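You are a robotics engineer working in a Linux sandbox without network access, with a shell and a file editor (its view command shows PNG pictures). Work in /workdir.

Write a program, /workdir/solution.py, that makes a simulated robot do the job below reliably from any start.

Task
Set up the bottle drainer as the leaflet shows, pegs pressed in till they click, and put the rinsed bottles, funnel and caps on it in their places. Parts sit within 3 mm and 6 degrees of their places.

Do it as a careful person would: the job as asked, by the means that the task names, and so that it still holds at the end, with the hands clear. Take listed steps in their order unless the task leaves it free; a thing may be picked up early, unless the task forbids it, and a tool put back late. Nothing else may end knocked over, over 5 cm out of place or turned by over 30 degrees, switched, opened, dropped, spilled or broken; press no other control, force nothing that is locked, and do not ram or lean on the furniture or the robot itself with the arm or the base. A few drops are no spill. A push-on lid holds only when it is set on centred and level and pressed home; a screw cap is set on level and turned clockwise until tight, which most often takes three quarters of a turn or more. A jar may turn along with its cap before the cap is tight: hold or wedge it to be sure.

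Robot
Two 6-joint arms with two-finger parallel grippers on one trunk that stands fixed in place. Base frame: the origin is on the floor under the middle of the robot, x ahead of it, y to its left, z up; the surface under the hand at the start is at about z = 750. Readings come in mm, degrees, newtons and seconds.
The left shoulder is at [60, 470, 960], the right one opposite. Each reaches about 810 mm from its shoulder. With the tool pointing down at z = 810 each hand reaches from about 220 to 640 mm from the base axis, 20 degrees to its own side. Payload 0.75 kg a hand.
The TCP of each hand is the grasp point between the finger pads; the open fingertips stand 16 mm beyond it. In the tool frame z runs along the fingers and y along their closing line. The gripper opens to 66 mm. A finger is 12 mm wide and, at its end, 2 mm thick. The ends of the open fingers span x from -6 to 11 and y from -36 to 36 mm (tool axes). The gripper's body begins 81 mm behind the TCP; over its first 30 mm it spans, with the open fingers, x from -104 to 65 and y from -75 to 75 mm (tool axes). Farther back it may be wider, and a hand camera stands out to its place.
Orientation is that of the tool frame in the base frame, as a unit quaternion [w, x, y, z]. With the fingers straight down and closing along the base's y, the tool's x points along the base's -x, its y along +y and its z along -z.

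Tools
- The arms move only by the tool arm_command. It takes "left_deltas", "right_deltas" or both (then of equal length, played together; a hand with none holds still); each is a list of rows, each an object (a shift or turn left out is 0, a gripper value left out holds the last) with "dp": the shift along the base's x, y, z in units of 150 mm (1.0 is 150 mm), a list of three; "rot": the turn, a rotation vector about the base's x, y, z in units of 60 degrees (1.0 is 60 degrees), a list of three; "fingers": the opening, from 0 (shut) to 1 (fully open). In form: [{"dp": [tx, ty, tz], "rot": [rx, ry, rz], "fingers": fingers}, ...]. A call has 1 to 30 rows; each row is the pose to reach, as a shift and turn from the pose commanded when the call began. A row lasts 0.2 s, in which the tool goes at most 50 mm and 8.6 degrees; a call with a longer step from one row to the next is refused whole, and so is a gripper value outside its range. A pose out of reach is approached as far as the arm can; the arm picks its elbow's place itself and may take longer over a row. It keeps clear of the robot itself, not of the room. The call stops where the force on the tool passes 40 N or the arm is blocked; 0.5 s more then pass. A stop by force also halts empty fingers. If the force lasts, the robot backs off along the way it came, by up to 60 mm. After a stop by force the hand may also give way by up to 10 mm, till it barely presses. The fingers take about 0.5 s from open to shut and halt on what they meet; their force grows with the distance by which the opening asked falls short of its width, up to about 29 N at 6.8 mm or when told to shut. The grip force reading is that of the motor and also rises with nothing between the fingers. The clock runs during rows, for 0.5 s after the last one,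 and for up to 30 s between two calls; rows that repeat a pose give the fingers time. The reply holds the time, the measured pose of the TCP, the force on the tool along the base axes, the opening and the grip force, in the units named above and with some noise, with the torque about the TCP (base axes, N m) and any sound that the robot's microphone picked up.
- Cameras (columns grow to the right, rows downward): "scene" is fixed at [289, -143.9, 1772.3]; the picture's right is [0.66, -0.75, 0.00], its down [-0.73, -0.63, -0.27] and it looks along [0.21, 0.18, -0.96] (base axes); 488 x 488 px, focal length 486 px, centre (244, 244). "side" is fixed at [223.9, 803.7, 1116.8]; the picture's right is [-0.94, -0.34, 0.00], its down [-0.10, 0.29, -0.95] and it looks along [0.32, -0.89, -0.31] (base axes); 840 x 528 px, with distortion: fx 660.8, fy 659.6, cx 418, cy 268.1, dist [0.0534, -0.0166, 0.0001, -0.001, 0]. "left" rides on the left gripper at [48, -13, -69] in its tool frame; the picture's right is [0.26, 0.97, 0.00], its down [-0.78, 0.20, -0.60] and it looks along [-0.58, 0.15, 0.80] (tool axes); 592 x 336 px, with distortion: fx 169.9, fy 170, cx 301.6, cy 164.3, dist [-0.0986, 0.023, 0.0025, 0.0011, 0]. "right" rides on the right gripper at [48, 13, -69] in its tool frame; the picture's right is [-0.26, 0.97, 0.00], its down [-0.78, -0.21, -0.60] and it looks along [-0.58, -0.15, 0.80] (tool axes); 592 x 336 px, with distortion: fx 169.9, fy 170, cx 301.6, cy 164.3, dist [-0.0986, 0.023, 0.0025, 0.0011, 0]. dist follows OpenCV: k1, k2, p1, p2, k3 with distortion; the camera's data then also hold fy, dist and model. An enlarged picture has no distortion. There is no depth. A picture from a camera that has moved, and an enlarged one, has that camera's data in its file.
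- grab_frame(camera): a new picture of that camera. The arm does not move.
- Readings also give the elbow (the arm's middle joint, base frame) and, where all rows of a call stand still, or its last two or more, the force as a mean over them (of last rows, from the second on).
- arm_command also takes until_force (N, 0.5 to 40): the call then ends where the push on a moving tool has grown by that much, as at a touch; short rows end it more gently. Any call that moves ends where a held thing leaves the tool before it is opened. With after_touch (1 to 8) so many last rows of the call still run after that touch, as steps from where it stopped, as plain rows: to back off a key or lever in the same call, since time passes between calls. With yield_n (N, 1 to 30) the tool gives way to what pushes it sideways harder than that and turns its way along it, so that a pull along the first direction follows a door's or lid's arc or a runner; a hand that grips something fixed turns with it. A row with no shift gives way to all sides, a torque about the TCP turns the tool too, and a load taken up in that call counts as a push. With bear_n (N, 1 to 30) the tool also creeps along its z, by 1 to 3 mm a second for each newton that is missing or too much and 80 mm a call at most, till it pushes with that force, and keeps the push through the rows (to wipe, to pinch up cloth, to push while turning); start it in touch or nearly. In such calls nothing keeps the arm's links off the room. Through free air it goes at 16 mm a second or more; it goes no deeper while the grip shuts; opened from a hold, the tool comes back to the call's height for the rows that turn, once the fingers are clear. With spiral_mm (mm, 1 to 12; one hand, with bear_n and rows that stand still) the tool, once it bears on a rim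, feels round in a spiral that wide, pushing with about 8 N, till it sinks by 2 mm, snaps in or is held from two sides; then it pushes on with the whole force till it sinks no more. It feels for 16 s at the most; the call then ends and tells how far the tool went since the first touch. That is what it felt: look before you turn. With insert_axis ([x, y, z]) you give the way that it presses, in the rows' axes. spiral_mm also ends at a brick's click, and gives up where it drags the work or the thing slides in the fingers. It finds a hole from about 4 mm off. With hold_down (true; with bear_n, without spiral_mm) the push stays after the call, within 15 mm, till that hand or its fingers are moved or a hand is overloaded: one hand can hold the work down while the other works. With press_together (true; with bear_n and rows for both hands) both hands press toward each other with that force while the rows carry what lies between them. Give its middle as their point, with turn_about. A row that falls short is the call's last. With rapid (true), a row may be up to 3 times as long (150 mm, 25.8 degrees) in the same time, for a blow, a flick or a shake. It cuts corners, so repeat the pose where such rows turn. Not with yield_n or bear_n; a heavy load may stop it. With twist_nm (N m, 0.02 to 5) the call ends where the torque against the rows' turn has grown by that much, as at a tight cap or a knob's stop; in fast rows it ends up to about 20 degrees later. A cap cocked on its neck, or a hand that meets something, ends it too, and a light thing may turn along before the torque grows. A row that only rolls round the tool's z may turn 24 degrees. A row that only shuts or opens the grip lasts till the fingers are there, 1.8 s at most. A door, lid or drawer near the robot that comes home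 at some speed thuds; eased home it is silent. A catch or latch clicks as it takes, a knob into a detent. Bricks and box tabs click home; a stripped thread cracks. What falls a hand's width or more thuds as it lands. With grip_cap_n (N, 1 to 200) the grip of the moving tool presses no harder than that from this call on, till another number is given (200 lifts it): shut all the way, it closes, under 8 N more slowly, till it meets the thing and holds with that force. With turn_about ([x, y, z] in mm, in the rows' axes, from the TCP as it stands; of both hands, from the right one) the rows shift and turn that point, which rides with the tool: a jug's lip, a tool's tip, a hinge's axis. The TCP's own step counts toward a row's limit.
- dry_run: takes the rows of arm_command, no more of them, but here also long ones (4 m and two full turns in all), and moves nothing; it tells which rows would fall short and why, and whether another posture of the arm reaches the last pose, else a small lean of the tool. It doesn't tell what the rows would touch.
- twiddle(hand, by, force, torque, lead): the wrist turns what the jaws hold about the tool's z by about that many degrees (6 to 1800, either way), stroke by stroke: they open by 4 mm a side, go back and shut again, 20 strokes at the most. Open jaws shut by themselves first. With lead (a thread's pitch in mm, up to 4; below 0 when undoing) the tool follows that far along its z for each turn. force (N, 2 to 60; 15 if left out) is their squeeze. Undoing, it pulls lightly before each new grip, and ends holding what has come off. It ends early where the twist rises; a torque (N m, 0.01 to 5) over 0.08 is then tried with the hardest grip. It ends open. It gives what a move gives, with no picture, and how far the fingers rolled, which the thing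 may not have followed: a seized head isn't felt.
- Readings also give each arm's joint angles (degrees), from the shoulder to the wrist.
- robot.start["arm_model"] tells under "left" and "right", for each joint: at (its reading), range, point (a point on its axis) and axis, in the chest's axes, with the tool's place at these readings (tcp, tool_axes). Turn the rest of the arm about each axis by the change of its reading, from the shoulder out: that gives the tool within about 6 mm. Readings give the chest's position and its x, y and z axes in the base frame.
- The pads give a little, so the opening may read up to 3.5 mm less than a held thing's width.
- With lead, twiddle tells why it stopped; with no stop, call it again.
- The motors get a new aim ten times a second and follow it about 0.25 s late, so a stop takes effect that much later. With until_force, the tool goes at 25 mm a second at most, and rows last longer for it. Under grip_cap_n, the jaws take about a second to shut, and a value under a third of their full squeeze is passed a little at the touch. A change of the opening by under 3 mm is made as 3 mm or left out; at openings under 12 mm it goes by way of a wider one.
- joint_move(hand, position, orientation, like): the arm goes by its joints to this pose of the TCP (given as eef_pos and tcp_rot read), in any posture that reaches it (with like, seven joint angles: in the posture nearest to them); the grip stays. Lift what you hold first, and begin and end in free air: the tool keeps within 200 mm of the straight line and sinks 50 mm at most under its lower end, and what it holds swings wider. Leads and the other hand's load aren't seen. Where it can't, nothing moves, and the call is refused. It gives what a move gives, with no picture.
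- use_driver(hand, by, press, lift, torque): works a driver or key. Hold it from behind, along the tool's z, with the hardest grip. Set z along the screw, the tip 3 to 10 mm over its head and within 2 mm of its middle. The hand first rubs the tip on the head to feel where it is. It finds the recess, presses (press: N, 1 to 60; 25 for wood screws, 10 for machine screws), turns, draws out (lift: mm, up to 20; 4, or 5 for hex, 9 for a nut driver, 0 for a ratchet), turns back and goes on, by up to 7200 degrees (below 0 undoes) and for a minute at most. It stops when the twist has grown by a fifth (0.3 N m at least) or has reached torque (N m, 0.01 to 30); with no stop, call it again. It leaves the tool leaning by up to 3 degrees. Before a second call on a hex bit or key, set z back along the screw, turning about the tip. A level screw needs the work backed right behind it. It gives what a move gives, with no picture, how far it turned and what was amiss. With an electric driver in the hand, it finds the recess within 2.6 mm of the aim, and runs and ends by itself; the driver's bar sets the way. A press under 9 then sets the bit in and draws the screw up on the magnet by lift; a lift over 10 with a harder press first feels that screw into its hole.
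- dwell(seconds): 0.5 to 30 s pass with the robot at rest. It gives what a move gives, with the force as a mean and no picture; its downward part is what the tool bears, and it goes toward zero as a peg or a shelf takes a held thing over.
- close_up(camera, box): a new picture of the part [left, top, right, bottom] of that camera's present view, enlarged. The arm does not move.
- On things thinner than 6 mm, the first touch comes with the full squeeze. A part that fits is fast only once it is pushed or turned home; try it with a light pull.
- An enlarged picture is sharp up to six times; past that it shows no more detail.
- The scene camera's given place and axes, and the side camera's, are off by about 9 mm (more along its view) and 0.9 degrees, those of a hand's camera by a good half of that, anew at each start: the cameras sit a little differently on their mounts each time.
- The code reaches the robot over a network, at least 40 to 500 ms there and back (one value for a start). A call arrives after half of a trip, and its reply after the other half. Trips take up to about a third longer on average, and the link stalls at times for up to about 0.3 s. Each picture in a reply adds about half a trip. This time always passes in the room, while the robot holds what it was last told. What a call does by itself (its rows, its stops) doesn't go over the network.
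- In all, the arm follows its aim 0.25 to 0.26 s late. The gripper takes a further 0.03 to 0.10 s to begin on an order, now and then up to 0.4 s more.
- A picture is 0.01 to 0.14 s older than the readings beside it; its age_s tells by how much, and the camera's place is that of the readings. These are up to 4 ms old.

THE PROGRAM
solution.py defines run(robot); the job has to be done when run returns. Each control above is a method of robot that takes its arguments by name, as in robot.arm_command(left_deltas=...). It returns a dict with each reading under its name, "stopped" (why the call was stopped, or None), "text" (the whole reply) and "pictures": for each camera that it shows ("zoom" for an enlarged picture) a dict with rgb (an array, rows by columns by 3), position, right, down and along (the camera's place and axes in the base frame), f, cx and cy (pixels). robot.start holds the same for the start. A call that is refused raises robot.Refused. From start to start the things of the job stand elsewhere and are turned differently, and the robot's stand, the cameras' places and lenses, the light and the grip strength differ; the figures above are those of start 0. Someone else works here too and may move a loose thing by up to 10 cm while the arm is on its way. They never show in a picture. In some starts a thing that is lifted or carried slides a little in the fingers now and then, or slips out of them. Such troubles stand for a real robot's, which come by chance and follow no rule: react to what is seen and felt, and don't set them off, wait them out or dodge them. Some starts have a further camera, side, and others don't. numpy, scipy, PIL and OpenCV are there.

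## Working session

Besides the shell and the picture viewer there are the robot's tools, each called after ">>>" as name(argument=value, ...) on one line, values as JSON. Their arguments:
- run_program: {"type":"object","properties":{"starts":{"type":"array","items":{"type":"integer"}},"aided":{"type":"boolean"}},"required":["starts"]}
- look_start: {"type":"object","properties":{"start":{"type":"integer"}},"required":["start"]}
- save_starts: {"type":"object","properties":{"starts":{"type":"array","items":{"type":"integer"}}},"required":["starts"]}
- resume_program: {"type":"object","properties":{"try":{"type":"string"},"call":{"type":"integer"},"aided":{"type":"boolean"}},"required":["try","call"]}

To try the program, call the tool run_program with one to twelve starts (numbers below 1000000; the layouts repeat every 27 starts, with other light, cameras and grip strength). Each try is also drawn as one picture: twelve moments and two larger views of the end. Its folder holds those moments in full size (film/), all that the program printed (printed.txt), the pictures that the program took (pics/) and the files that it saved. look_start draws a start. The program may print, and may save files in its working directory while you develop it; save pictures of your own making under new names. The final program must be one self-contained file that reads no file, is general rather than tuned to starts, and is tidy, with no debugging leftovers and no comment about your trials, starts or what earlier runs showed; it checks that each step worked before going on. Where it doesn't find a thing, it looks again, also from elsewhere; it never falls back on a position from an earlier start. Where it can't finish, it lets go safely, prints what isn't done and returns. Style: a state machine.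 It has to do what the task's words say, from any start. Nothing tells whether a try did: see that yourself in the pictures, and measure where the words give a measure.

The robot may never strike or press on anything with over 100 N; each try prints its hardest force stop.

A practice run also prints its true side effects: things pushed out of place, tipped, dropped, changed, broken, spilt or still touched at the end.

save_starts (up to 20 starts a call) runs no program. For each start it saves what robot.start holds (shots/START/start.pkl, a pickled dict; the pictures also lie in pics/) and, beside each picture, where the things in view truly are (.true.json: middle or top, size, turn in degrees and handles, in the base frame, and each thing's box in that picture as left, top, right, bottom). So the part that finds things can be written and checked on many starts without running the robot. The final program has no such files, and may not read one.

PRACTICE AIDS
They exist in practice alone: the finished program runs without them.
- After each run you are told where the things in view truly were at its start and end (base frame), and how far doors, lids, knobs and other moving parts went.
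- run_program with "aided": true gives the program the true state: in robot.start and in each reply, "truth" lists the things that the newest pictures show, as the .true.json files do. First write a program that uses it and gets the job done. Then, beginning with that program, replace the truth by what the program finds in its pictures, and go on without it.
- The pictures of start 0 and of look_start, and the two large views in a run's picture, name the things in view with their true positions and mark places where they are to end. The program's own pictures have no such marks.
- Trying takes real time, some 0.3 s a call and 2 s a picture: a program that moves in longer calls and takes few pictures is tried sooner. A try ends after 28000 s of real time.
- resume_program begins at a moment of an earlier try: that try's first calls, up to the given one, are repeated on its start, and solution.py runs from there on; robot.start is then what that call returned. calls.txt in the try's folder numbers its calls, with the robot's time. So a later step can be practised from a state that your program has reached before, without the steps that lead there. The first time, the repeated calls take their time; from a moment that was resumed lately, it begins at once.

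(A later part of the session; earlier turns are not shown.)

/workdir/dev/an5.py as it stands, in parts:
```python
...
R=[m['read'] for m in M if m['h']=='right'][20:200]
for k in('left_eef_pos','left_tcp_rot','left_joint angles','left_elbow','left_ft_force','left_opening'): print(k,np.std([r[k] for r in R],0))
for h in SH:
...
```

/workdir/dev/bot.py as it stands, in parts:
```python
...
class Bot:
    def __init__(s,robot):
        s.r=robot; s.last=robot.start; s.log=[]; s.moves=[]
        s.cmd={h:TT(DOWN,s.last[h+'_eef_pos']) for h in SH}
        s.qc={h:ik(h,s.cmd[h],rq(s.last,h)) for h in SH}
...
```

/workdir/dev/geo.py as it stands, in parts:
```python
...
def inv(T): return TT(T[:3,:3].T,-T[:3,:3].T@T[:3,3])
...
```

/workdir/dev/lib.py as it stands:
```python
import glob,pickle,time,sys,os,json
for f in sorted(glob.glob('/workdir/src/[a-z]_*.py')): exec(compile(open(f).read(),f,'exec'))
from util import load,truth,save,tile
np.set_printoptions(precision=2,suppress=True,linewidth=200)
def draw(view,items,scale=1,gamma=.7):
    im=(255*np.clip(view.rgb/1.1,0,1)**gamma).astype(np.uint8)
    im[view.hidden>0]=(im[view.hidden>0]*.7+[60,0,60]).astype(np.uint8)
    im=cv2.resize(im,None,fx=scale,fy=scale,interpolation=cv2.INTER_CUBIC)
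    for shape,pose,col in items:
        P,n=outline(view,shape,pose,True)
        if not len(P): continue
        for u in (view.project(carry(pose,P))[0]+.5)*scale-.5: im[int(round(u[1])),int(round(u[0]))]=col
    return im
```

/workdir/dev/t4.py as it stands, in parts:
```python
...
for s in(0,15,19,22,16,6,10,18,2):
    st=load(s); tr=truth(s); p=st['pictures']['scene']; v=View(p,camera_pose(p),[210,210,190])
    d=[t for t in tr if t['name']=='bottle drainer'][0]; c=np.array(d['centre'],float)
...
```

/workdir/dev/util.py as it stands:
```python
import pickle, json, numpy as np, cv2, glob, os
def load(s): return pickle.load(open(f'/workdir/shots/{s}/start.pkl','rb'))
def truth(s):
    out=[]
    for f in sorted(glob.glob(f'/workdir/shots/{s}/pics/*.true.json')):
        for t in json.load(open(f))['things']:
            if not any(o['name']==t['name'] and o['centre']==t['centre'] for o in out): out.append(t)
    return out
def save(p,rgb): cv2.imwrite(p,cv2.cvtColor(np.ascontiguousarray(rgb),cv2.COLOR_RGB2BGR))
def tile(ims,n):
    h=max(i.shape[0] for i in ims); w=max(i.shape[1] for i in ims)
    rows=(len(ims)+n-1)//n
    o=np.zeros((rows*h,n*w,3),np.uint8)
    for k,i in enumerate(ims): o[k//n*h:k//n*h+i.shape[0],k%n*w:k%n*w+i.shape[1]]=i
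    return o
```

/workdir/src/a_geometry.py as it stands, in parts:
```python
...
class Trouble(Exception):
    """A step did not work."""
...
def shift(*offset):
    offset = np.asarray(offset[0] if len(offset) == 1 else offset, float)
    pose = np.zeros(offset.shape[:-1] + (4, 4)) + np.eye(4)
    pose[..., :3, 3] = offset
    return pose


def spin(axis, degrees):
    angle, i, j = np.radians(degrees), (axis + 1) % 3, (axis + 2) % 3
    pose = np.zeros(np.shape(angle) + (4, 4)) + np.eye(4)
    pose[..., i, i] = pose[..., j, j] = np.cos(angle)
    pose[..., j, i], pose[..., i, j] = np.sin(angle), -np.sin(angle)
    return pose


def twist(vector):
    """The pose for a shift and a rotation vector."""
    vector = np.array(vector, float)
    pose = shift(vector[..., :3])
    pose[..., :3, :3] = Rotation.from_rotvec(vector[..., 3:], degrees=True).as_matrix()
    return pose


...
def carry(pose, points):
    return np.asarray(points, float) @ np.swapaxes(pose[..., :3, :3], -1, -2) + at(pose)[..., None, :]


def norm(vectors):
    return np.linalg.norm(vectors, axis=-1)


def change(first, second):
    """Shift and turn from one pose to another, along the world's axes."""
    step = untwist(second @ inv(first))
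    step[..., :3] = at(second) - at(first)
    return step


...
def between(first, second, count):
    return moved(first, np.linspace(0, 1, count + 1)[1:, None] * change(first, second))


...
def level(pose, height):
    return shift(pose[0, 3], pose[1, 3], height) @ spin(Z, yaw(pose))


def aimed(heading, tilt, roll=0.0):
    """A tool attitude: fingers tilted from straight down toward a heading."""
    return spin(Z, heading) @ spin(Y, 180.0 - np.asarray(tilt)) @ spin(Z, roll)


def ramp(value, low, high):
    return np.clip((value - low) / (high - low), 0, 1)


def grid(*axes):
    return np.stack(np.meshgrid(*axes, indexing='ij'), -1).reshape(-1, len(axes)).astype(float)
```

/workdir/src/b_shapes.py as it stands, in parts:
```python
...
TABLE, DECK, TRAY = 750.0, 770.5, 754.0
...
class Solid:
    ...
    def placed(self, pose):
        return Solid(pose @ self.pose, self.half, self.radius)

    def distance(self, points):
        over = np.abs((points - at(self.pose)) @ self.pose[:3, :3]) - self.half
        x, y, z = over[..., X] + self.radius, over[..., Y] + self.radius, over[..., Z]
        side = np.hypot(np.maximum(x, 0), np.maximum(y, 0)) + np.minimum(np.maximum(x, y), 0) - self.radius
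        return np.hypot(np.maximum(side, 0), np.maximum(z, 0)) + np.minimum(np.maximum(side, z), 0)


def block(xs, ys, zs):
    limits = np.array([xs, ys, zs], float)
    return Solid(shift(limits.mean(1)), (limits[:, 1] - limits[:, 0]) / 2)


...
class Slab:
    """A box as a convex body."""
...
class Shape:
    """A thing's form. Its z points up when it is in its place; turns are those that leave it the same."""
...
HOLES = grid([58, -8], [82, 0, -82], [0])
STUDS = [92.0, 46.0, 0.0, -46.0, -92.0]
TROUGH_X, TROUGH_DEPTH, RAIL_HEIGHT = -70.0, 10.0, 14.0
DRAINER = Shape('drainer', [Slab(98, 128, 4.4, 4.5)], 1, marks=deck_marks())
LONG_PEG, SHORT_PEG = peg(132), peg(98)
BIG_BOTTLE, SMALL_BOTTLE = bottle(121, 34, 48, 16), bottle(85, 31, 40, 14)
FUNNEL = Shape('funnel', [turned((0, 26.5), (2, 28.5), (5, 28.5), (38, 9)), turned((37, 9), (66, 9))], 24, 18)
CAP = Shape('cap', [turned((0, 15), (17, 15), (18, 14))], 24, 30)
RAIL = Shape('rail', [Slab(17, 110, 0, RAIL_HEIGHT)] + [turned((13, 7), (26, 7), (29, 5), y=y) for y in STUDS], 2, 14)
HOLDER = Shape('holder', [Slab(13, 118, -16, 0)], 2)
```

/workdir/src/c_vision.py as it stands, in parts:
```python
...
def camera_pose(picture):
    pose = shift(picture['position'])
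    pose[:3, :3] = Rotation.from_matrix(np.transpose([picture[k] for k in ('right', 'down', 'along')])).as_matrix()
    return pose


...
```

View /workdir/v/a.png

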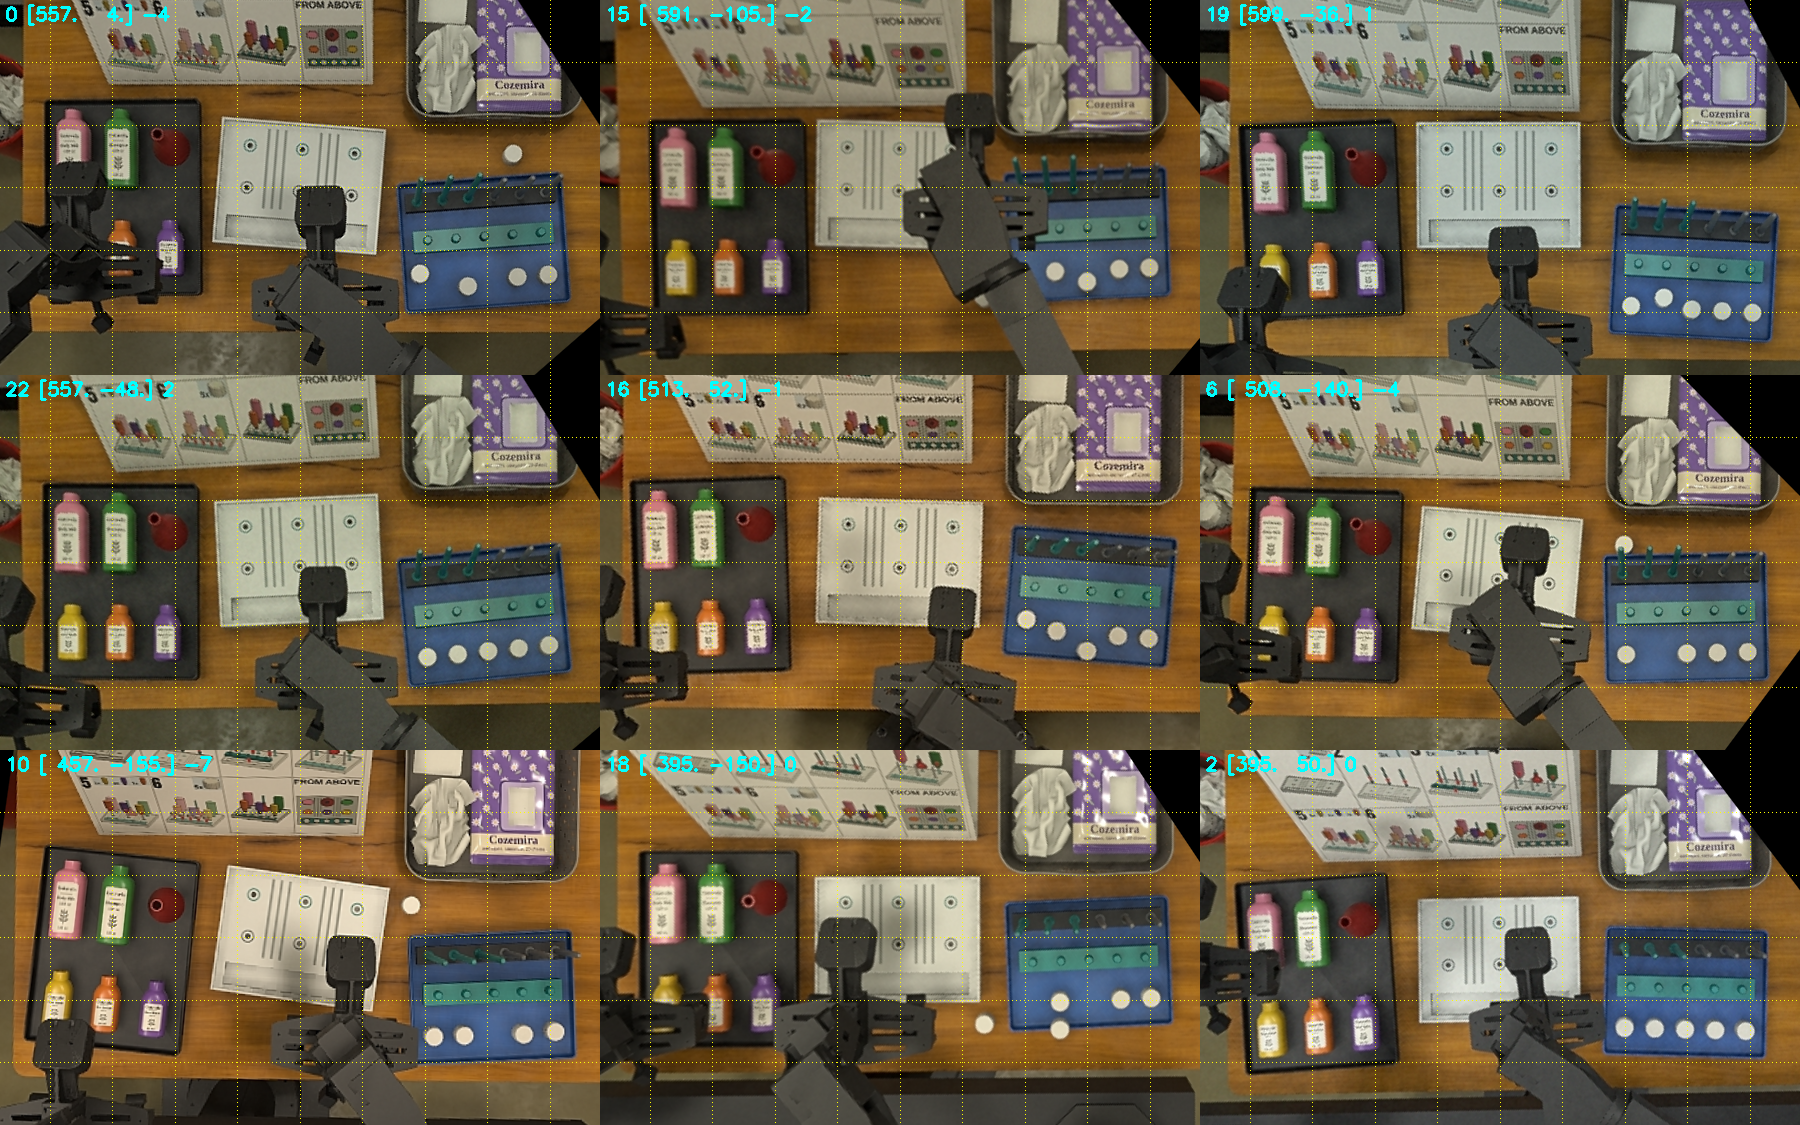

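```bash
cd /workdir/src; sed -i 's/Slab(98, 128, 4.4, 4.5)/Slab(98.2, 128.2, 4.9, 5)/' b_shapes.py
python - <<'E'
s=open('b_shapes.py').read()
s=s.replace("HOLDER = Shape('holder', [Slab(13, 118, -16, 0)], 2)\n","""HOLDER = Shape('holder', [Slab(13, 118, -16, 0)], 2)
PARTS_TRAY = Shape('tray', [Slab(104, 131, -.1, 0)], 2)
BOTTLE_TRAY = Shape('tray', [Slab(154, 123, -.1, 0)], 2)
TRAY_RIM = 766.0


class Thing:
    """A part of the job. place is where it belongs on the deck, seat where it was put, pose where it lies."""

    def __init__(self, name, shape, colour, place):
        self.name, self.shape, self.colour, self.place = name, shape, colour, place
        self.pose = self.seat = None
        self.tries = 0


def leaflet():
    \"\"\"The parts in the order of the leaflet.\"\"\"
    back, front = HOLES[:3], HOLES[3:]
    sides = 'left', 'middle', 'right'
    rail = shift(TROUGH_X, 0, -TROUGH_DEPTH)
    big, small = shift(0, 0, 13), shift(0, 0, 15)
    things = [Thing(f'{side} long peg', LONG_PEG, 'teal', shift(hole)) for side, hole in zip(sides, back)]
    things.append(Thing('cap rail', RAIL, 'teal', rail))
    things += [Thing(f'{side} short peg', SHORT_PEG, 'grey', shift(hole)) for side, hole in zip(sides, front)]
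    things += [Thing('funnel', FUNNEL, 'red', shift(back[1])),
               Thing('green bottle', BIG_BOTTLE, 'green', shift(back[2]) @ big),
               Thing('pink bottle', BIG_BOTTLE, 'pink', shift(back[0]) @ big),
               Thing('purple bottle', SMALL_BOTTLE, 'purple', shift(front[1]) @ small),
               Thing('orange bottle', SMALL_BOTTLE, 'orange', shift(front[0]) @ small),
               Thing('yellow bottle', SMALL_BOTTLE, 'yellow', shift(front[2]) @ small)]
    things += [Thing(f'cap {k + 1}', CAP, 'white', rail @ shift(0, y, RAIL_HEIGHT)) for k, y in enumerate(STUDS)]
    return things
""")
open('b_shapes.py','w').write(s)
E
cat > d_arm.py <<'E'
# ---------------------------------------------------------------- the arms

LIMITS = np.array([[-160, 160], [-95, 65], [40, 160], [-166, 166], [14, 120], [-166, 166]], float)
STIFFNESS = np.array([1.2, 3.3, 4.5, .8, .8, .5])     # N m per degree
DEAD_BAND = np.array([.2, 1.0, .4, .35, .35, .35])    # by how much a joint trails its command
RUN_UP = np.array([1.2, 3.5, 1.5, 1.5, 1.5, 1.5])     # from how far a joint comes to rest repeatably
ARM_FREEDOM = np.array([1, 1, 1, 2, 2, 4, 6, 6, 6, .7, .7, .7, 1.5, 1.5, 1.5])
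OPEN = 66.0


def links(q):
    """Frames of the six joints and of the tool, from the shoulder."""
    q = np.moveaxis(np.asarray(q, float), -1, 0)
    frames = [spin(Z, q[0])]
    for step in (spin(Y, q[1]), shift(59.55, 0, 300) @ spin(Y, q[2]), shift(0, 0, 300) @ spin(Z, q[3]),
                 spin(Y, q[4]), spin(Z, q[5]), shift(0, 0, 199.74)):
        frames.append(frames[-1] @ step)
    return frames


def angles(tool):
    """Joint angles for a tool pose from the shoulder: elbow up, wrist bent forward. NaN if out of reach."""
    wrist = at(tool) - 199.74 * tool[..., :3, Z]
    upper, offset = np.hypot(59.55, 300), np.arctan2(59.55, 300)
    cosine = (norm(wrist) ** 2 - upper ** 2 - 300 ** 2) / (600 * upper)
    bend = np.arccos(np.where(np.abs(cosine) < 1, cosine, np.nan))
    lean = np.arctan2(norm(wrist[..., :2]), wrist[..., Z]) - np.arctan2(300 * np.sin(bend), upper + 300 * cosine)
    q = np.degrees([np.arctan2(wrist[..., Y], wrist[..., X]), lean - offset, bend + offset])
    m = spin(Y, -q[1] - q[2]) @ spin(Z, -q[0]) @ tool
    hand = np.degrees([np.arctan2(m[..., Y, Z], m[..., X, Z]), np.arccos(np.clip(m[..., Z, Z], -1, 1)),
                       np.arctan2(m[..., Z, Y], -m[..., Z, X])])
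    return np.moveaxis(np.concatenate([q, hand]), 0, -1)


def torques(q, point, force, joints=6):
    """Joint torques in N m from a force at a point, which is given from the shoulder."""
    frames = links(q)
    return np.array([np.cross(point - at(frame), force) @ frame[:3, axis] / 1000 * (k < joints)
                     for k, (frame, axis) in enumerate(zip(frames, (Z, Y, Y, Z, Y, Z)))])


def sag(q):
    """By how much the joints give under the arm's weight."""
    frames = links(q)
    loads = ((at(frames[2]), 6.5, 2), (at(frames[3]), 5.5, 3), (carry(frames[6], [[-5, 0, -90]])[0], 6.5, 6))
    torque = sum(torques(q, point, [0, 0, -weight], joints) for point, weight, joints in loads)
    return torque * [0, .29, 0, 1.2, .6, 0] + [0, -1.1, .2, 0, .5, 0]


def hand_balls(side, opening):
    """The gripper as balls (x, y, z, radius) in the tool frame."""
    balls = []
    for z in (14.5, 12, 9, 5, 0, -6, -13, -22, -33, -45, -57):
        low, high, thick = (np.interp(-z, [-16, 0, 45, 60], values) for values in
                            ([-4, -8, -26, -23], [7, 11, 26, 23], [2, 8, 27, 22]))
        radius = thick / 2
        for x in np.linspace(low + radius, high - radius, int((high - low) / thick) + 1):
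            balls += [(x, way * (opening / 2 + radius), z, radius) for way in (1, -1)]
    balls += list(grid([-32, -10, 12], np.linspace(-63, 63, 8), [-81], [14]))
    balls += [(52, -13 * side, -78, 15), (32, -8 * side, -83, 9), (-100, 0, -112, 27), (-68, 0, -122, 18),
              (-45, 0, -120, 18), (-8, 0, -115, 33), (0, 0, -150, 30), (0, 0, -180, 36), (0, 0, -205, 36)]
    return np.array(balls, float)


def carry_balls(pose, balls):
    centres = carry(pose, balls[:, :3])
    return np.concatenate([centres, np.broadcast_to(balls[:, 3:], centres.shape[:-1] + (1,))], -1)


class Arm:
    """One arm. Joint angles are as they are read; poses are the true ones, after calibration."""

    def __init__(self, robot, name):
        self.robot, self.name, self.side = robot, name, 1 if name == 'left' else -1
        self.shoulder = shift(60, 470 * self.side, 960)
        self.errors = np.zeros(15)      # of the joints (6), the camera's mount (6) and the base (3)
        self.read(robot.start)
        self.mount = inv(self.shoulder @ links(self.q)[-1]) @ camera_pose(robot.start['pictures'][name])
        self.mount[:3, 3] = 47.7, -12.65 * self.side, -69.3
        self.aim, self.way, self.trim = self.q.copy(), np.zeros(6), np.zeros(6)
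        self.held = self.grip = None    # the thing in the fingers and its pose in the tool frame
        self.sounds = ''

    def read(self, reply):
        self.reply = reply
        self.opening = reply[self.name + '_opening']
        q = np.array(reply[self.name + '_joint angles'])[[0, 1, 3, 4, 5, 6]]
        q[[0, 3, 5]] *= -self.side
        tool = shift(reply[self.name + '_eef_pos'])
        tool[:3, :3] = Rotation.from_quat(np.roll(reply[self.name + '_tcp_rot'], -1)).as_matrix()
        poses = self.shoulder @ links(q + np.r_[np.zeros((1, 6)), .01 * np.eye(6)])[-1]
        misses = change(poses, tool) / [.1, .1, .1, .06, .06, .06]
        slope = (misses[0] - misses[1:]) / .01
        self.q = q + np.linalg.solve(slope @ slope.T + np.eye(6) / .06 ** 2, slope @ misses[0])

    def frames(self, q, errors=None):
        errors = self.errors if errors is None else errors
        return [shift(errors[12:]) @ self.shoulder @ frame for frame in links(q + errors[:6])]

    def tool(self, q=None):
        return self.frames(self.q if q is None else q)[-1]

    def camera(self, q=None, errors=None):
        errors = self.errors if errors is None else errors
        return self.frames(self.q if q is None else q, errors)[-1] @ self.mount @ twist(errors[6:12])

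    def joints(self, tool):
        return angles(inv(shift(self.errors[12:]) @ self.shoulder) @ tool) - self.errors[:6]

    def balls(self, q=None, opening=None, load=True):
        """The hand, what it holds and the forearm as balls in the world."""
        frames = self.frames(self.q if q is None else q)
        hand = hand_balls(self.side, self.opening if opening is None else opening)
        if load and self.held:
            hand = np.r_[hand, carry_balls(self.grip, self.held.shape.balls)]
        forearm = grid([0], [0], np.arange(-300, -20, 45), [34])
        return np.concatenate([carry_balls(frames[-1], hand), carry_balls(frames[3], forearm)], -2)

    def send(self, path, opening=None, **options):
        """Commands a list of joint angles, in as many rows as they need. Tells whether all of them ran."""
        rows = [self.aim]
        for q in path:
            for count in range(1, 200):
                part = np.linspace(rows[-1], q, count + 1)
                poses = links(part)[-1]
                steps = change(poses[:-1], poses[1:])
                if norm(steps[:, :3]).max() < 48 and norm(steps[:, 3:]).max() < 8.3:
                    break
            rows += list(part[1:])
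        grip = {} if opening is None else {'fingers': float(np.clip(opening / OPEN, 0, 1))}
        while len(rows) > 1:
            poses = links(rows[:31])[-1]
            steps = change(poses[0], poses[1:])
            count = int(np.cumprod(norm(steps[:, 3:]) < 168).sum())
            deltas = [dict(grip, dp=list(step[:3] / 150), rot=list(step[3:] / 60)) for step in steps[:count]]
            self.read(self.robot.arm_command(**{self.name + '_deltas': deltas}, **options))
            rows = rows[count:]
            self.aim = rows[0]
            if self.reply['stopped']:
                self.rest_at(self.q)
                return False
        return True

    def rest_at(self, q):
        """Gives the arm an absolute aim, since a stopped call leaves the last one unknown."""
        tool = self.shoulder @ links(q)[-1]
        like = np.insert(q * [-self.side, 1, 1, -self.side, 1, -self.side], 2, 0)
        turn = np.roll(Rotation.from_matrix(tool[:3, :3]).as_quat(), 1)
        self.aim, self.way = q.copy(), np.zeros(6)
        try:
            self.read(self.robot.joint_move(hand=self.name, position=list(at(tool)), orientation=list(turn),
                                            like=list(like)))
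        except self.robot.Refused:
            self.aim = self.q.copy()

    def command(self, q):
        return q - sag(q) + DEAD_BAND * self.way - self.trim

    def follow(self, path, opening=None, extra=0.0, **options):
        """Takes the joints along a path, making up for sag and dead bands."""
        commands, last = [], self.aim + sag(self.q) - DEAD_BAND * self.way + self.trim
        for q in path:
            self.way = np.clip(self.way + (q - last) / .15, -1, 1)
            commands.append(self.command(q) + extra)
            last = q
        if not self.send(commands, opening, **options):
            raise Trouble(f'the {self.name} arm was stopped: {self.reply["stopped"]}')

    def glide(self, tool, pace=8.0, opening=None, start=None):
        """Moves the tool along a straight line, pace mm a row."""
        start = self.tool() if start is None else start
        path = self.joints(between(start, tool, int(norm(at(tool) - at(start)) / pace) + 1))
        if not np.isfinite(path).all() or np.abs(np.diff(np.r_[[self.q], path], axis=0)).max() > 45:
            raise Trouble(f'the {self.name} arm cannot go straight there')
        self.follow(path, opening)

    def settle(self, tool, onward, within=.8, rounds=3, path=(), opening=None):
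        """Brings the tool to rest at a pose, each joint arriving the way that it has to go on."""
        q, ahead = self.joints(tool), self.joints(shift(onward) @ tool)
        if not np.isfinite(q + ahead).all():
            raise Trouble(f'the {self.name} arm cannot reach there')
        way = np.where(np.abs(ahead - q) > .1, np.sign(ahead - q), 1.0)
        back = -way * RUN_UP
        away = at(self.tool(q + back + 2 * DEAD_BAND * way)) - at(tool)
        back += (q - ahead) * max(0, (away @ onward / norm(onward) + 3) / norm(onward))
        for _ in range(rounds):
            self.way = way
            aim = self.command(q)
            path = [waypoint - sag(waypoint) for waypoint in path]
            if not self.send(path + [aim + back * k / 6 for k in (6, 6, 5, 4, 3, 2, 1, 0, 0)], opening):
                raise Trouble(f'the {self.name} arm was stopped: {self.reply["stopped"]}')
            self.trim = self.trim + .9 * np.clip(self.q - q, -1.5, 1.5)
            path = ()
            if norm(at(self.tool()) - at(tool)) < within:
                break

    def fingers(self, opening, rows=1):
        self.send([self.aim] * rows, opening)


E
cat > e_plan.py <<'E'
# ---------------------------------------------------------------- planning

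def clearances(solids, balls):
    """Each ball's distance from the nearest solid, up to 40 mm."""
    gaps = np.full(balls.shape[:-1], 40.0)
    flat, out = balls.reshape(-1, 4), gaps.reshape(-1)
    for solid in solids if len(flat) else ():
        size = np.abs(solid.pose[:3, :3]) @ solid.half + 40
        near = np.flatnonzero(np.abs(flat[:, Z] - solid.pose[Z, 3]) < size[Z] + flat[:, 3])
        near = near[(np.abs(flat[near, :2] - at(solid.pose)[:2]) < size[:2] + flat[near, 3:]).all(1)]
        out[near] = np.minimum(out[near], solid.distance(flat[near, :3]) - flat[near, 3])
    return gaps


def gap_between(balls, others):
    return (norm(balls[..., None, :3] - others[:, :3]) - balls[..., None, 3] - others[:, 3]).min((-1, -2))


def strain(q):
    """A cost of postures that are stretched or near a limit; infinite beyond one."""
    room = np.nan_to_num(np.minimum(q - LIMITS[:, 0], LIMITS[:, 1] - q), nan=-1)
    cost = (ramp(room, np.array([10, 12, 25, 15, 20, 12]), 0) ** 2 * [1, 1, 2, 1, 1, 1]).sum(-1)
    return np.where((room > 0).all(-1), cost, np.inf)


def crowding(gaps, least, plenty):
    return np.where(gaps > least, 3 * ramp(gaps, plenty, least) ** 2, np.inf)


def rate(arm, ways, opening, solids):
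    """The cost of each row of tool poses, from the arm's strain and the hand's room."""
    q = arm.joints(ways)
    cost = strain(q).max(-1) + np.nan_to_num(np.ptp(q, axis=-2).max(-1) / 60) ** 2
    good = np.isfinite(cost)
    if good.any():
        gaps = clearances(solids, arm.balls(q[good], opening, load=False)).min(-2)
        tips = np.flatnonzero(hand_balls(arm.side, opening)[:, Z] > -10)
        cost[good] += crowding(gaps[:, tips].min(-1), 0, 4) + crowding(np.delete(gaps, tips, -1).min(-1), 2, 14)
    return cost


def grips(shape):
    """Poses of the tool in a thing's frame, and how much less each is liked."""
    top, ideal = shape.top, 45
    if shape.kind == 'peg':
        table, depth = grid([38, 50], [35, 45, 52, 60, 68], [0]), 4
    elif shape.kind == 'rail':
        table, depth, ideal = grid([24], [0, 15, 25, 35, 45], [0, 180]), 8, 25
    elif shape.kind == 'cap':
        table, depth, ideal = grid([12], [0, 15, 25, 35, 42, 48], [0, 180]), 8, 25
    elif shape.kind == 'funnel':
        table, depth, ideal = grid([48, 59], [10, 20, 30, 40, 50, 60, 75], [0, 180]), 7, 30
    else:
        table, depth, ideal = grid(top - np.array([14, 26, 45]), [35, 45, 55, 65, 75, 90, 110], [0, 180]), 5, 60
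    height, tilt, roll = table.T
    poses = shift(height[:, None] * [0, 0, 1]) @ aimed(0, tilt, roll) @ shift(-1.5, 0, -depth)
    body = hand_balls(1, shape.width + 6)
    gaps = clearances(shape.solids, carry_balls(poses, body[body[:, Z] < -50])).min(-1)
    cost = ((tilt - ideal) / 40) ** 2 + roll / 360 + crowding(gaps, 2, 8)
    return poses[np.isfinite(cost)], cost[np.isfinite(cost)]


def roomy(shape):
    """The opening with which the fingers go around a thing."""
    return min(OPEN, shape.width + (10 if shape.kind == 'cap' else 16))


def loose(shape):
    """The opening with which the fingers let a thing go."""
    return shape.width + (6 if shape.kind == 'cap' else 10)


def hover_height(thing):
    """How far above its place a thing is clear of what it goes on or into."""
    if thing.shape.kind in ('bottle', 'funnel'):
        return (LONG_PEG if thing.place[X, 3] > 20 else SHORT_PEG).top - thing.place[Z, 3] + 12
    return {'peg': 22.0, 'rail': 22.0, 'cap': 26.0}[thing.shape.kind]


STANDOFF, LIFT = 45.0, 30.0
SPOUT_DROPS = (2.0, 12.0, 24.0, 36.0, 48.0)


class Move:
    """How one arm takes or sets a thing: the grip, the thing's turn, and the height of letting go."""

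    def __init__(self, arm, grip, turn, cost, drop=0.0):
        self.arm, self.grip, self.turn, self.cost, self.drop = arm, grip, turn, cost, drop


class Room:
    """Where things stand, and what the arms can do there."""

    def __init__(self, things):
        self.things, self.deck, self.holder = things, None, None
        self.furniture = [block((100, 1100), (-900, 900), (600, TABLE)), block((-300, 165), (-700, 700), (600, 835))]

    def pose(self, thing):
        return thing.pose if thing.seat is None else self.deck @ thing.seat

    def add_tray(self, shape, pose):
        x, y = shape.corners.max(0)[:2]
        walls = [block((-x, x), (-y, y), (TABLE, TRAY))]
        for way in (1, -1):
            walls.append(block(sorted((way * x, way * (x - 4))), (-y, y), (TABLE, TRAY_RIM)))
            walls.append(block((-x, x), sorted((way * y, way * (y - 4))), (TABLE, TRAY_RIM)))
        self.furniture += [wall.placed(level(pose, 0)) for wall in walls]

    def add_backdrop(self):
        """The leaflet and the basket, as near as they may stand behind the drainer."""
        x, y, _ = at(self.deck)
        board = block((0, 60), (-170, 340), (0, 290)).placed(shift(x + 118, y, TABLE) @ spin(Y, 22))
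        self.furniture += [board, block((x + 80, x + 400), (y - 450, y - 165), (TABLE, TABLE + 85))]

    def solids(self, *leaving_out):
        drainer = [block((-98, 98), (-128, 128), (TABLE - DECK, 0))]
        for way in (1, -1):
            drainer.append(block(sorted((98 * way, 95 * way)), (-128, 128), (-5, 5)))
            drainer.append(block((-98, 98), sorted((128 * way, 125 * way)), (-5, 5)))
        solids = self.furniture + [solid.placed(self.deck) for solid in drainer]
        for thing in self.things:
            if thing not in leaving_out and self.pose(thing) is not None:
                solids += [solid.placed(self.pose(thing)) for solid in thing.shape.solids]
        return solids

    def takes(self, arm, thing):
        """For each grip, the best way to take a thing from where it is."""
        shape, (poses, _) = thing.shape, grips(thing.shape)
        tools = self.pose(thing) @ shape.turns @ poses[:, None]
        ways = [tools @ shift(0, 0, -STANDOFF), tools @ shift(0, 0, -18), tools, shift(0, 0, LIFT) @ tools]
        cost = rate(arm, np.stack(ways, 2), roomy(shape), self.solids(thing))
        return [Move(arm, grip, shape.turns[row.argmin()], row.min()) for grip, row in zip(poses, cost)]

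    def sets(self, arm, thing, poses):
        """For each grip, the best way to set a thing in its place."""
        shape, solids, moves = thing.shape, self.solids(thing), []
        turns = shape.turns if shape.kind != 'rail' else shape.turns[:2]
        for drop in SPOUT_DROPS if shape.kind == 'funnel' else (0.0,):
            tools = shift(0, 0, drop) @ self.deck @ thing.place @ turns @ poses[:, None]
            ways = [shift(0, 0, height) @ tools for height in np.linspace(0, hover_height(thing) - drop, 4)]
            cost = rate(arm, np.stack(ways + [tools @ shift(0, 0, -30)], 2), loose(shape), solids) + drop / 12
            moves.append([Move(arm, grip, turns[row.argmin()], row.min(), drop) for grip, row in zip(poses, cost)])
        return [min(choices, key=lambda move: move.cost) for choices in zip(*moves)]


E
cd ../dev; cat > fake.py <<'E'
from lib import *
class FakeRobot:
    def __init__(s,st): s.start=st
def truth_pose(t):
    n=t['name']; c=np.array(t['centre'],float); a=t['yaw']+90
    if n=='bottle drainer': return shift(c[0],c[1],DECK)@spin(Z,a)
    if 'bottle' in n:
        L=121 if('pink' in n or 'green' in n) else 85
        return shift(c)@spin(Z,a)@spin(Y,-90)@shift(0,0,-L/2)
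    h={'cap rail':14.5,'rinsed cap':9,'small funnel':33,'long peg':60}[n]
    return shift(c-[0,0,h])@spin(Z,a)
def fill(room,tr):
    g=lambda n:[truth_pose(t) for t in tr if t['name']==n]
    room.deck=g('bottle drainer')[0]; rail=g('cap rail')[0]; caps=sorted(g('rinsed cap'),key=lambda p:-p[1,3]); H=level(rail,770)@shift(62,0,0); k=0
    for t in room.things:
        if t.shape.kind=='peg': t.pose=H@shift(0,100-40*k,0); k+=1
        elif t.shape.kind=='rail': t.pose=rail
        elif t.shape.kind=='cap': t.pose=caps.pop(0) if caps else None
        elif t.shape.kind=='funnel': t.pose=g('small funnel')[0]
        else: t.pose=(g('rinsed '+t.name)+[None])[0]
    room.add_tray(PARTS_TRAY,rail@shift(-14,0,0)); room.furniture+=[s.placed(H) for s in HOLDER.solids]
    f=g('small funnel')[0]; room.add_tray(BOTTLE_TRAY,f@shift(-78,75,0)); room.add_backdrop()
E
cat > t5.py <<'E'
from fake import *
for s in map(int,sys.argv[2:]):
  for pull in map(int,sys.argv[1].split(',')):
    st=load(s); room=Room(leaflet()); fill(room,truth(s)); R=FakeRobot(st); arms=[Arm(R,'right'),Arm(R,'left')]
    room.deck=shift(-pull,0,0)@room.deck; out=[]; t0=time.time()
    for t in room.things:
        if t.pose is None: out.append('?'); continue
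        G,like=grips(t.shape); best=[]
        T={a:np.array([m.cost for m in room.takes(a,t)]) for a in arms}; SS={a:room.sets(a,t,G) for a in arms}; S={a:np.array([m.cost for m in SS[a]]) for a in arms}
        d=[((T[a]+S[a]+like).min(),a.name[0],(T[a]+S[a]+like).argmin(),a) for a in arms]; c,n,i,a=min(d,key=lambda x:x[0])
        h=(T[arms[1]].min()+(S[arms[0]]+like).min())
        o=f'{n}{c:.1f}' if np.isfinite(c) else '-'
        if t.shape.kind=='funnel' and np.isfinite(c): o+=f'd{SS[a][i].drop:.0f}'
        if t.shape.kind in('bottle','funnel') and c>3: o+=f'/h{h:.1f}'
        out.append(o); t.seat=t.place
    print(s,at(room.deck)[:2],' '.join(out),'%.0fs'%(time.time()-t0),flush=True)
E
python t5.py 0,45,110 13 19 16 10; python - <<'E'
from util import *
for s in range(27):
    tr=truth(s); d=[t for t in tr if t['name']=='bottle drainer'][0]
    print(s,d['centre'][:2],d['yaw']+90,[(int(t['centre'][0]-d['centre'][0]),int(t['centre'][1]-d['centre'][1]),t['centre'][2],t['tilt']) for t in tr if t['name']=='rinsed cap' and (t['centre'][2]!=763 or t['tilt'])])
E
```

```text
0 [557.0, 4.0] -4.0 [(52, -335, 759.0, 0)]
1 [413.0, 5.0] -6.0 [(45, -279, 759.0, 0)]
2 [395.0, 50.0] 0.0 []
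3 [447.0, -89.0] 3.0 [(61, -257, 759.0, 0), (-163, -151, 759.0, 0)]
4 [470.0, -36.0] -2.0 [(-178, -157, 759.0, 0)]
5 [399.0, 46.0] -2.0 []
6 [508.0, -140.0] -4.0 [(51, -200, 759.0, 0)]
7 [417.0, 41.0] -1.0 [(43, -338, 759.0, 0)]
8 [398.0, 7.0] -2.0 [(-146, -143, 759.0, 0)]
9 [424.0, -36.0] -1.0 [(35, -338, 759.0, 0)]
10 [457.0, -155.0] -7.0 [(55, -175, 759.0, 0)]
11 [497.0, -40.0] 4.0 []
12 [425.0, -47.0] -6.0 []
13 [427.0, -9.0] -3.0 []
14 [461.0, -96.0] 7.0 []
15 [591.0, -105.0] -2.0 [(-177, -131, 759.0, 0)]
16 [513.0, 52.0] -1.0 []
17 [501.0, -48.0] -1.0 [(9, -232, 759.0, 0), (10, -369, 759.0, 0)]
18 [395.0, -150.0] 0.0 [(-135, -134, 759.0, 0), (-143, -254, 764.0, 0)]
19 [599.0, -36.0] 1.0 []
20 [519.0, -100.0] 3.0 [(40, -215, 759.0, 0), (-181, -133, 759.0, 0)]
21 [468.0, 5.0] 5.0 [(-149, -145, 759.0, 0)]
22 [557.0, -48.0] 2.0 []
23 [401.0, -101.0] 0.0 [(-144, -143, 759.0, 0)]
24 [439.0, -110.0] 1.0 [(73, -265, 759.0, 0), (72, -188, 759.0, 0), (-134, -129, 759.0, 0)]
25 [454.0, -85.0] 1.0 [(-175, -151, 759.0, 0)]
26 [486.0, -107.0] 3.0 [(75, -301, 759.0, 0), (74, -181, 759.0, 0)]  File "<stdin>", line 2
    s=s.replace("HOLDER = Shape('holder', [Slab(13, 118, -16, 0)], 2)\n","""HOLDER = Shape('holder', [Slab(13, 118, -16, 0)], 2)
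                                                                         ^^^^^^^^^^^^^^^^^^^^^^^^^^^^^^^^^^^^^^^^^^^^^^^^^^^^^^^
SyntaxError: invalid syntax. Perhaps you forgot a comma?
Traceback (most recent call last):
  File "/workdir/dev/t5.py", line 4, in <module>
    st=load(s); room=Room(leaflet()); fill(room,truth(s)); R=FakeRobot(st); arms=[Arm(R,'right'),Arm(R,'left')]
                          ^^^^^^^
NameError: name 'leaflet' is not defined
```

```bash
cd /workdir/src; sed -i -e :a -e '/^\n*$/{$d;N;ba' -e '}' b_shapes.py; cat >> b_shapes.py <<'E'
PARTS_TRAY = Shape('tray', [Slab(104, 131, -.1, 0)], 2)
BOTTLE_TRAY = Shape('tray', [Slab(154, 123, -.1, 0)], 2)
TRAY_RIM = 766.0


class Thing:
    """A part of the job. place is where it belongs on the deck, seat where it was put, pose where it lies."""

    def __init__(self, name, shape, colour, place):
        self.name, self.shape, self.colour, self.place = name, shape, colour, place
        self.pose = self.seat = None
        self.tries = 0


def leaflet():
    """The parts in the order of the leaflet."""
    back, front = HOLES[:3], HOLES[3:]
    sides = 'left', 'middle', 'right'
    rail = shift(TROUGH_X, 0, -TROUGH_DEPTH)
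    big, small = shift(0, 0, 13), shift(0, 0, 15)
    things = [Thing(f'{side} long peg', LONG_PEG, 'teal', shift(hole)) for side, hole in zip(sides, back)]
    things.append(Thing('cap rail', RAIL, 'teal', rail))
    things += [Thing(f'{side} short peg', SHORT_PEG, 'grey', shift(hole)) for side, hole in zip(sides, front)]
    things += [Thing('funnel', FUNNEL, 'red', shift(back[1])),
               Thing('green bottle', BIG_BOTTLE, 'green', shift(back[2]) @ big),
               Thing('pink bottle', BIG_BOTTLE, 'pink', shift(back[0]) @ big),
               Thing('purple bottle', SMALL_BOTTLE, 'purple', shift(front[1]) @ small),
               Thing('orange bottle', SMALL_BOTTLE, 'orange', shift(front[0]) @ small),
               Thing('yellow bottle', SMALL_BOTTLE, 'yellow', shift(front[2]) @ small)]
    things += [Thing(f'cap {k + 1}', CAP, 'white', rail @ shift(0, y, RAIL_HEIGHT)) for k, y in enumerate(STUDS)]
    return things


E
cd ../dev; python t5.py 0,45,110 13 19 16 10
```

```text
13 [427.  -9.] r0.2 r0.0 r0.0 r0.4 r0.0 r0.0 r0.0 l2.3d12 -/h0.6 l1.2 l1.2 l2.2 -/h0.2 r0.8 r0.6 r0.5 r0.5 r0.3 7s
13 [382.  -9.] r0.0 r0.0 r0.0 r0.4 r0.0 r0.0 r0.0 l1.3d2 -/h0.6 l1.2 l1.2 l2.2 -/h0.2 r0.7 r0.6 r0.5 r0.5 r0.3 8s
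13 [317.  -9.] r0.0 r0.0 r0.0 r0.4 r0.0 r0.0 r0.0 l1.0d2 l2.4 l1.2 -/h0.1 -/h0.4 -/h0.2 r0.9 r0.7 r0.8 r0.9 r0.6 9s
19 [599. -36.] - r2.6 r0.4 r0.6 r2.4 r0.2 r0.0 -/h6.8 -/h1.1 -/hinf -/h0.3 l0.5 -/h0.1 r3.7 r1.4 r1.0 r0.6 r0.3 4s
19 [554. -36.] - r0.5 r0.0 r0.6 r0.7 r0.0 r0.0 -/h4.4 -/h0.8 l1.0 -/h0.1 l0.3 -/h0.1 r1.9 r1.0 r0.6 r0.5 r0.3 5s
19 [489. -36.] r0.8 r0.0 r0.0 r0.2 r0.1 r0.0 r0.0 l4.6d36/h2.3 -/h0.8 l0.4 l0.9 l0.3 -/h0.1 r0.8 r0.6 r0.5 r0.5 r0.3 6s
16 [513.  52.] - r1.5 r0.1 r2.3 - r0.2 r0.0 l2.4d12 -/h1.0 l1.9 l0.5 l0.8 l3.3/h0.1 r8.7 r2.7 r1.9 r0.6 r0.3 6s
16 [468.  52.] - r0.4 r0.0 r0.9 r1.5 r0.1 r0.0 l1.3d2 l2.1 l1.9 l0.5 l0.9 l2.5 r4.0 r1.7 r1.2 r0.5 r0.3 7s
16 [403.  52.] r1.2 r0.0 r0.0 r0.4 r0.3 r0.0 r0.0 l1.0d2 l1.3 l1.9 l0.5 l0.9 l2.2 r2.5 r1.3 r0.7 r0.5 r0.3 7s
10 [ 457. -155.] r0.0 r0.0 r0.0 r0.8 r0.0 r0.0 r0.0 r1.4d2 -/h0.7 -/h0.1 r2.5 l1.2 -/h0.2 r2.6 r0.6 r0.5 r0.5 r0.6 6s
10 [ 412. -155.] r0.0 r0.0 r0.0 r0.8 r0.0 r0.0 r0.0 r1.5d2 -/h0.7 l2.0 r2.5 l0.6 -/h0.2 r2.6 r0.6 r0.5 r0.5 r0.7 7s
10 [ 347. -155.] r0.0 r0.0 r0.0 r0.8 r0.0 r0.0 r0.0 r1.5d2 -/h0.7 l0.8 r3.3/h0.1 l0.3 -/h0.2 r0.4 r0.6 r0.5 r0.6 r0.8 9s
```

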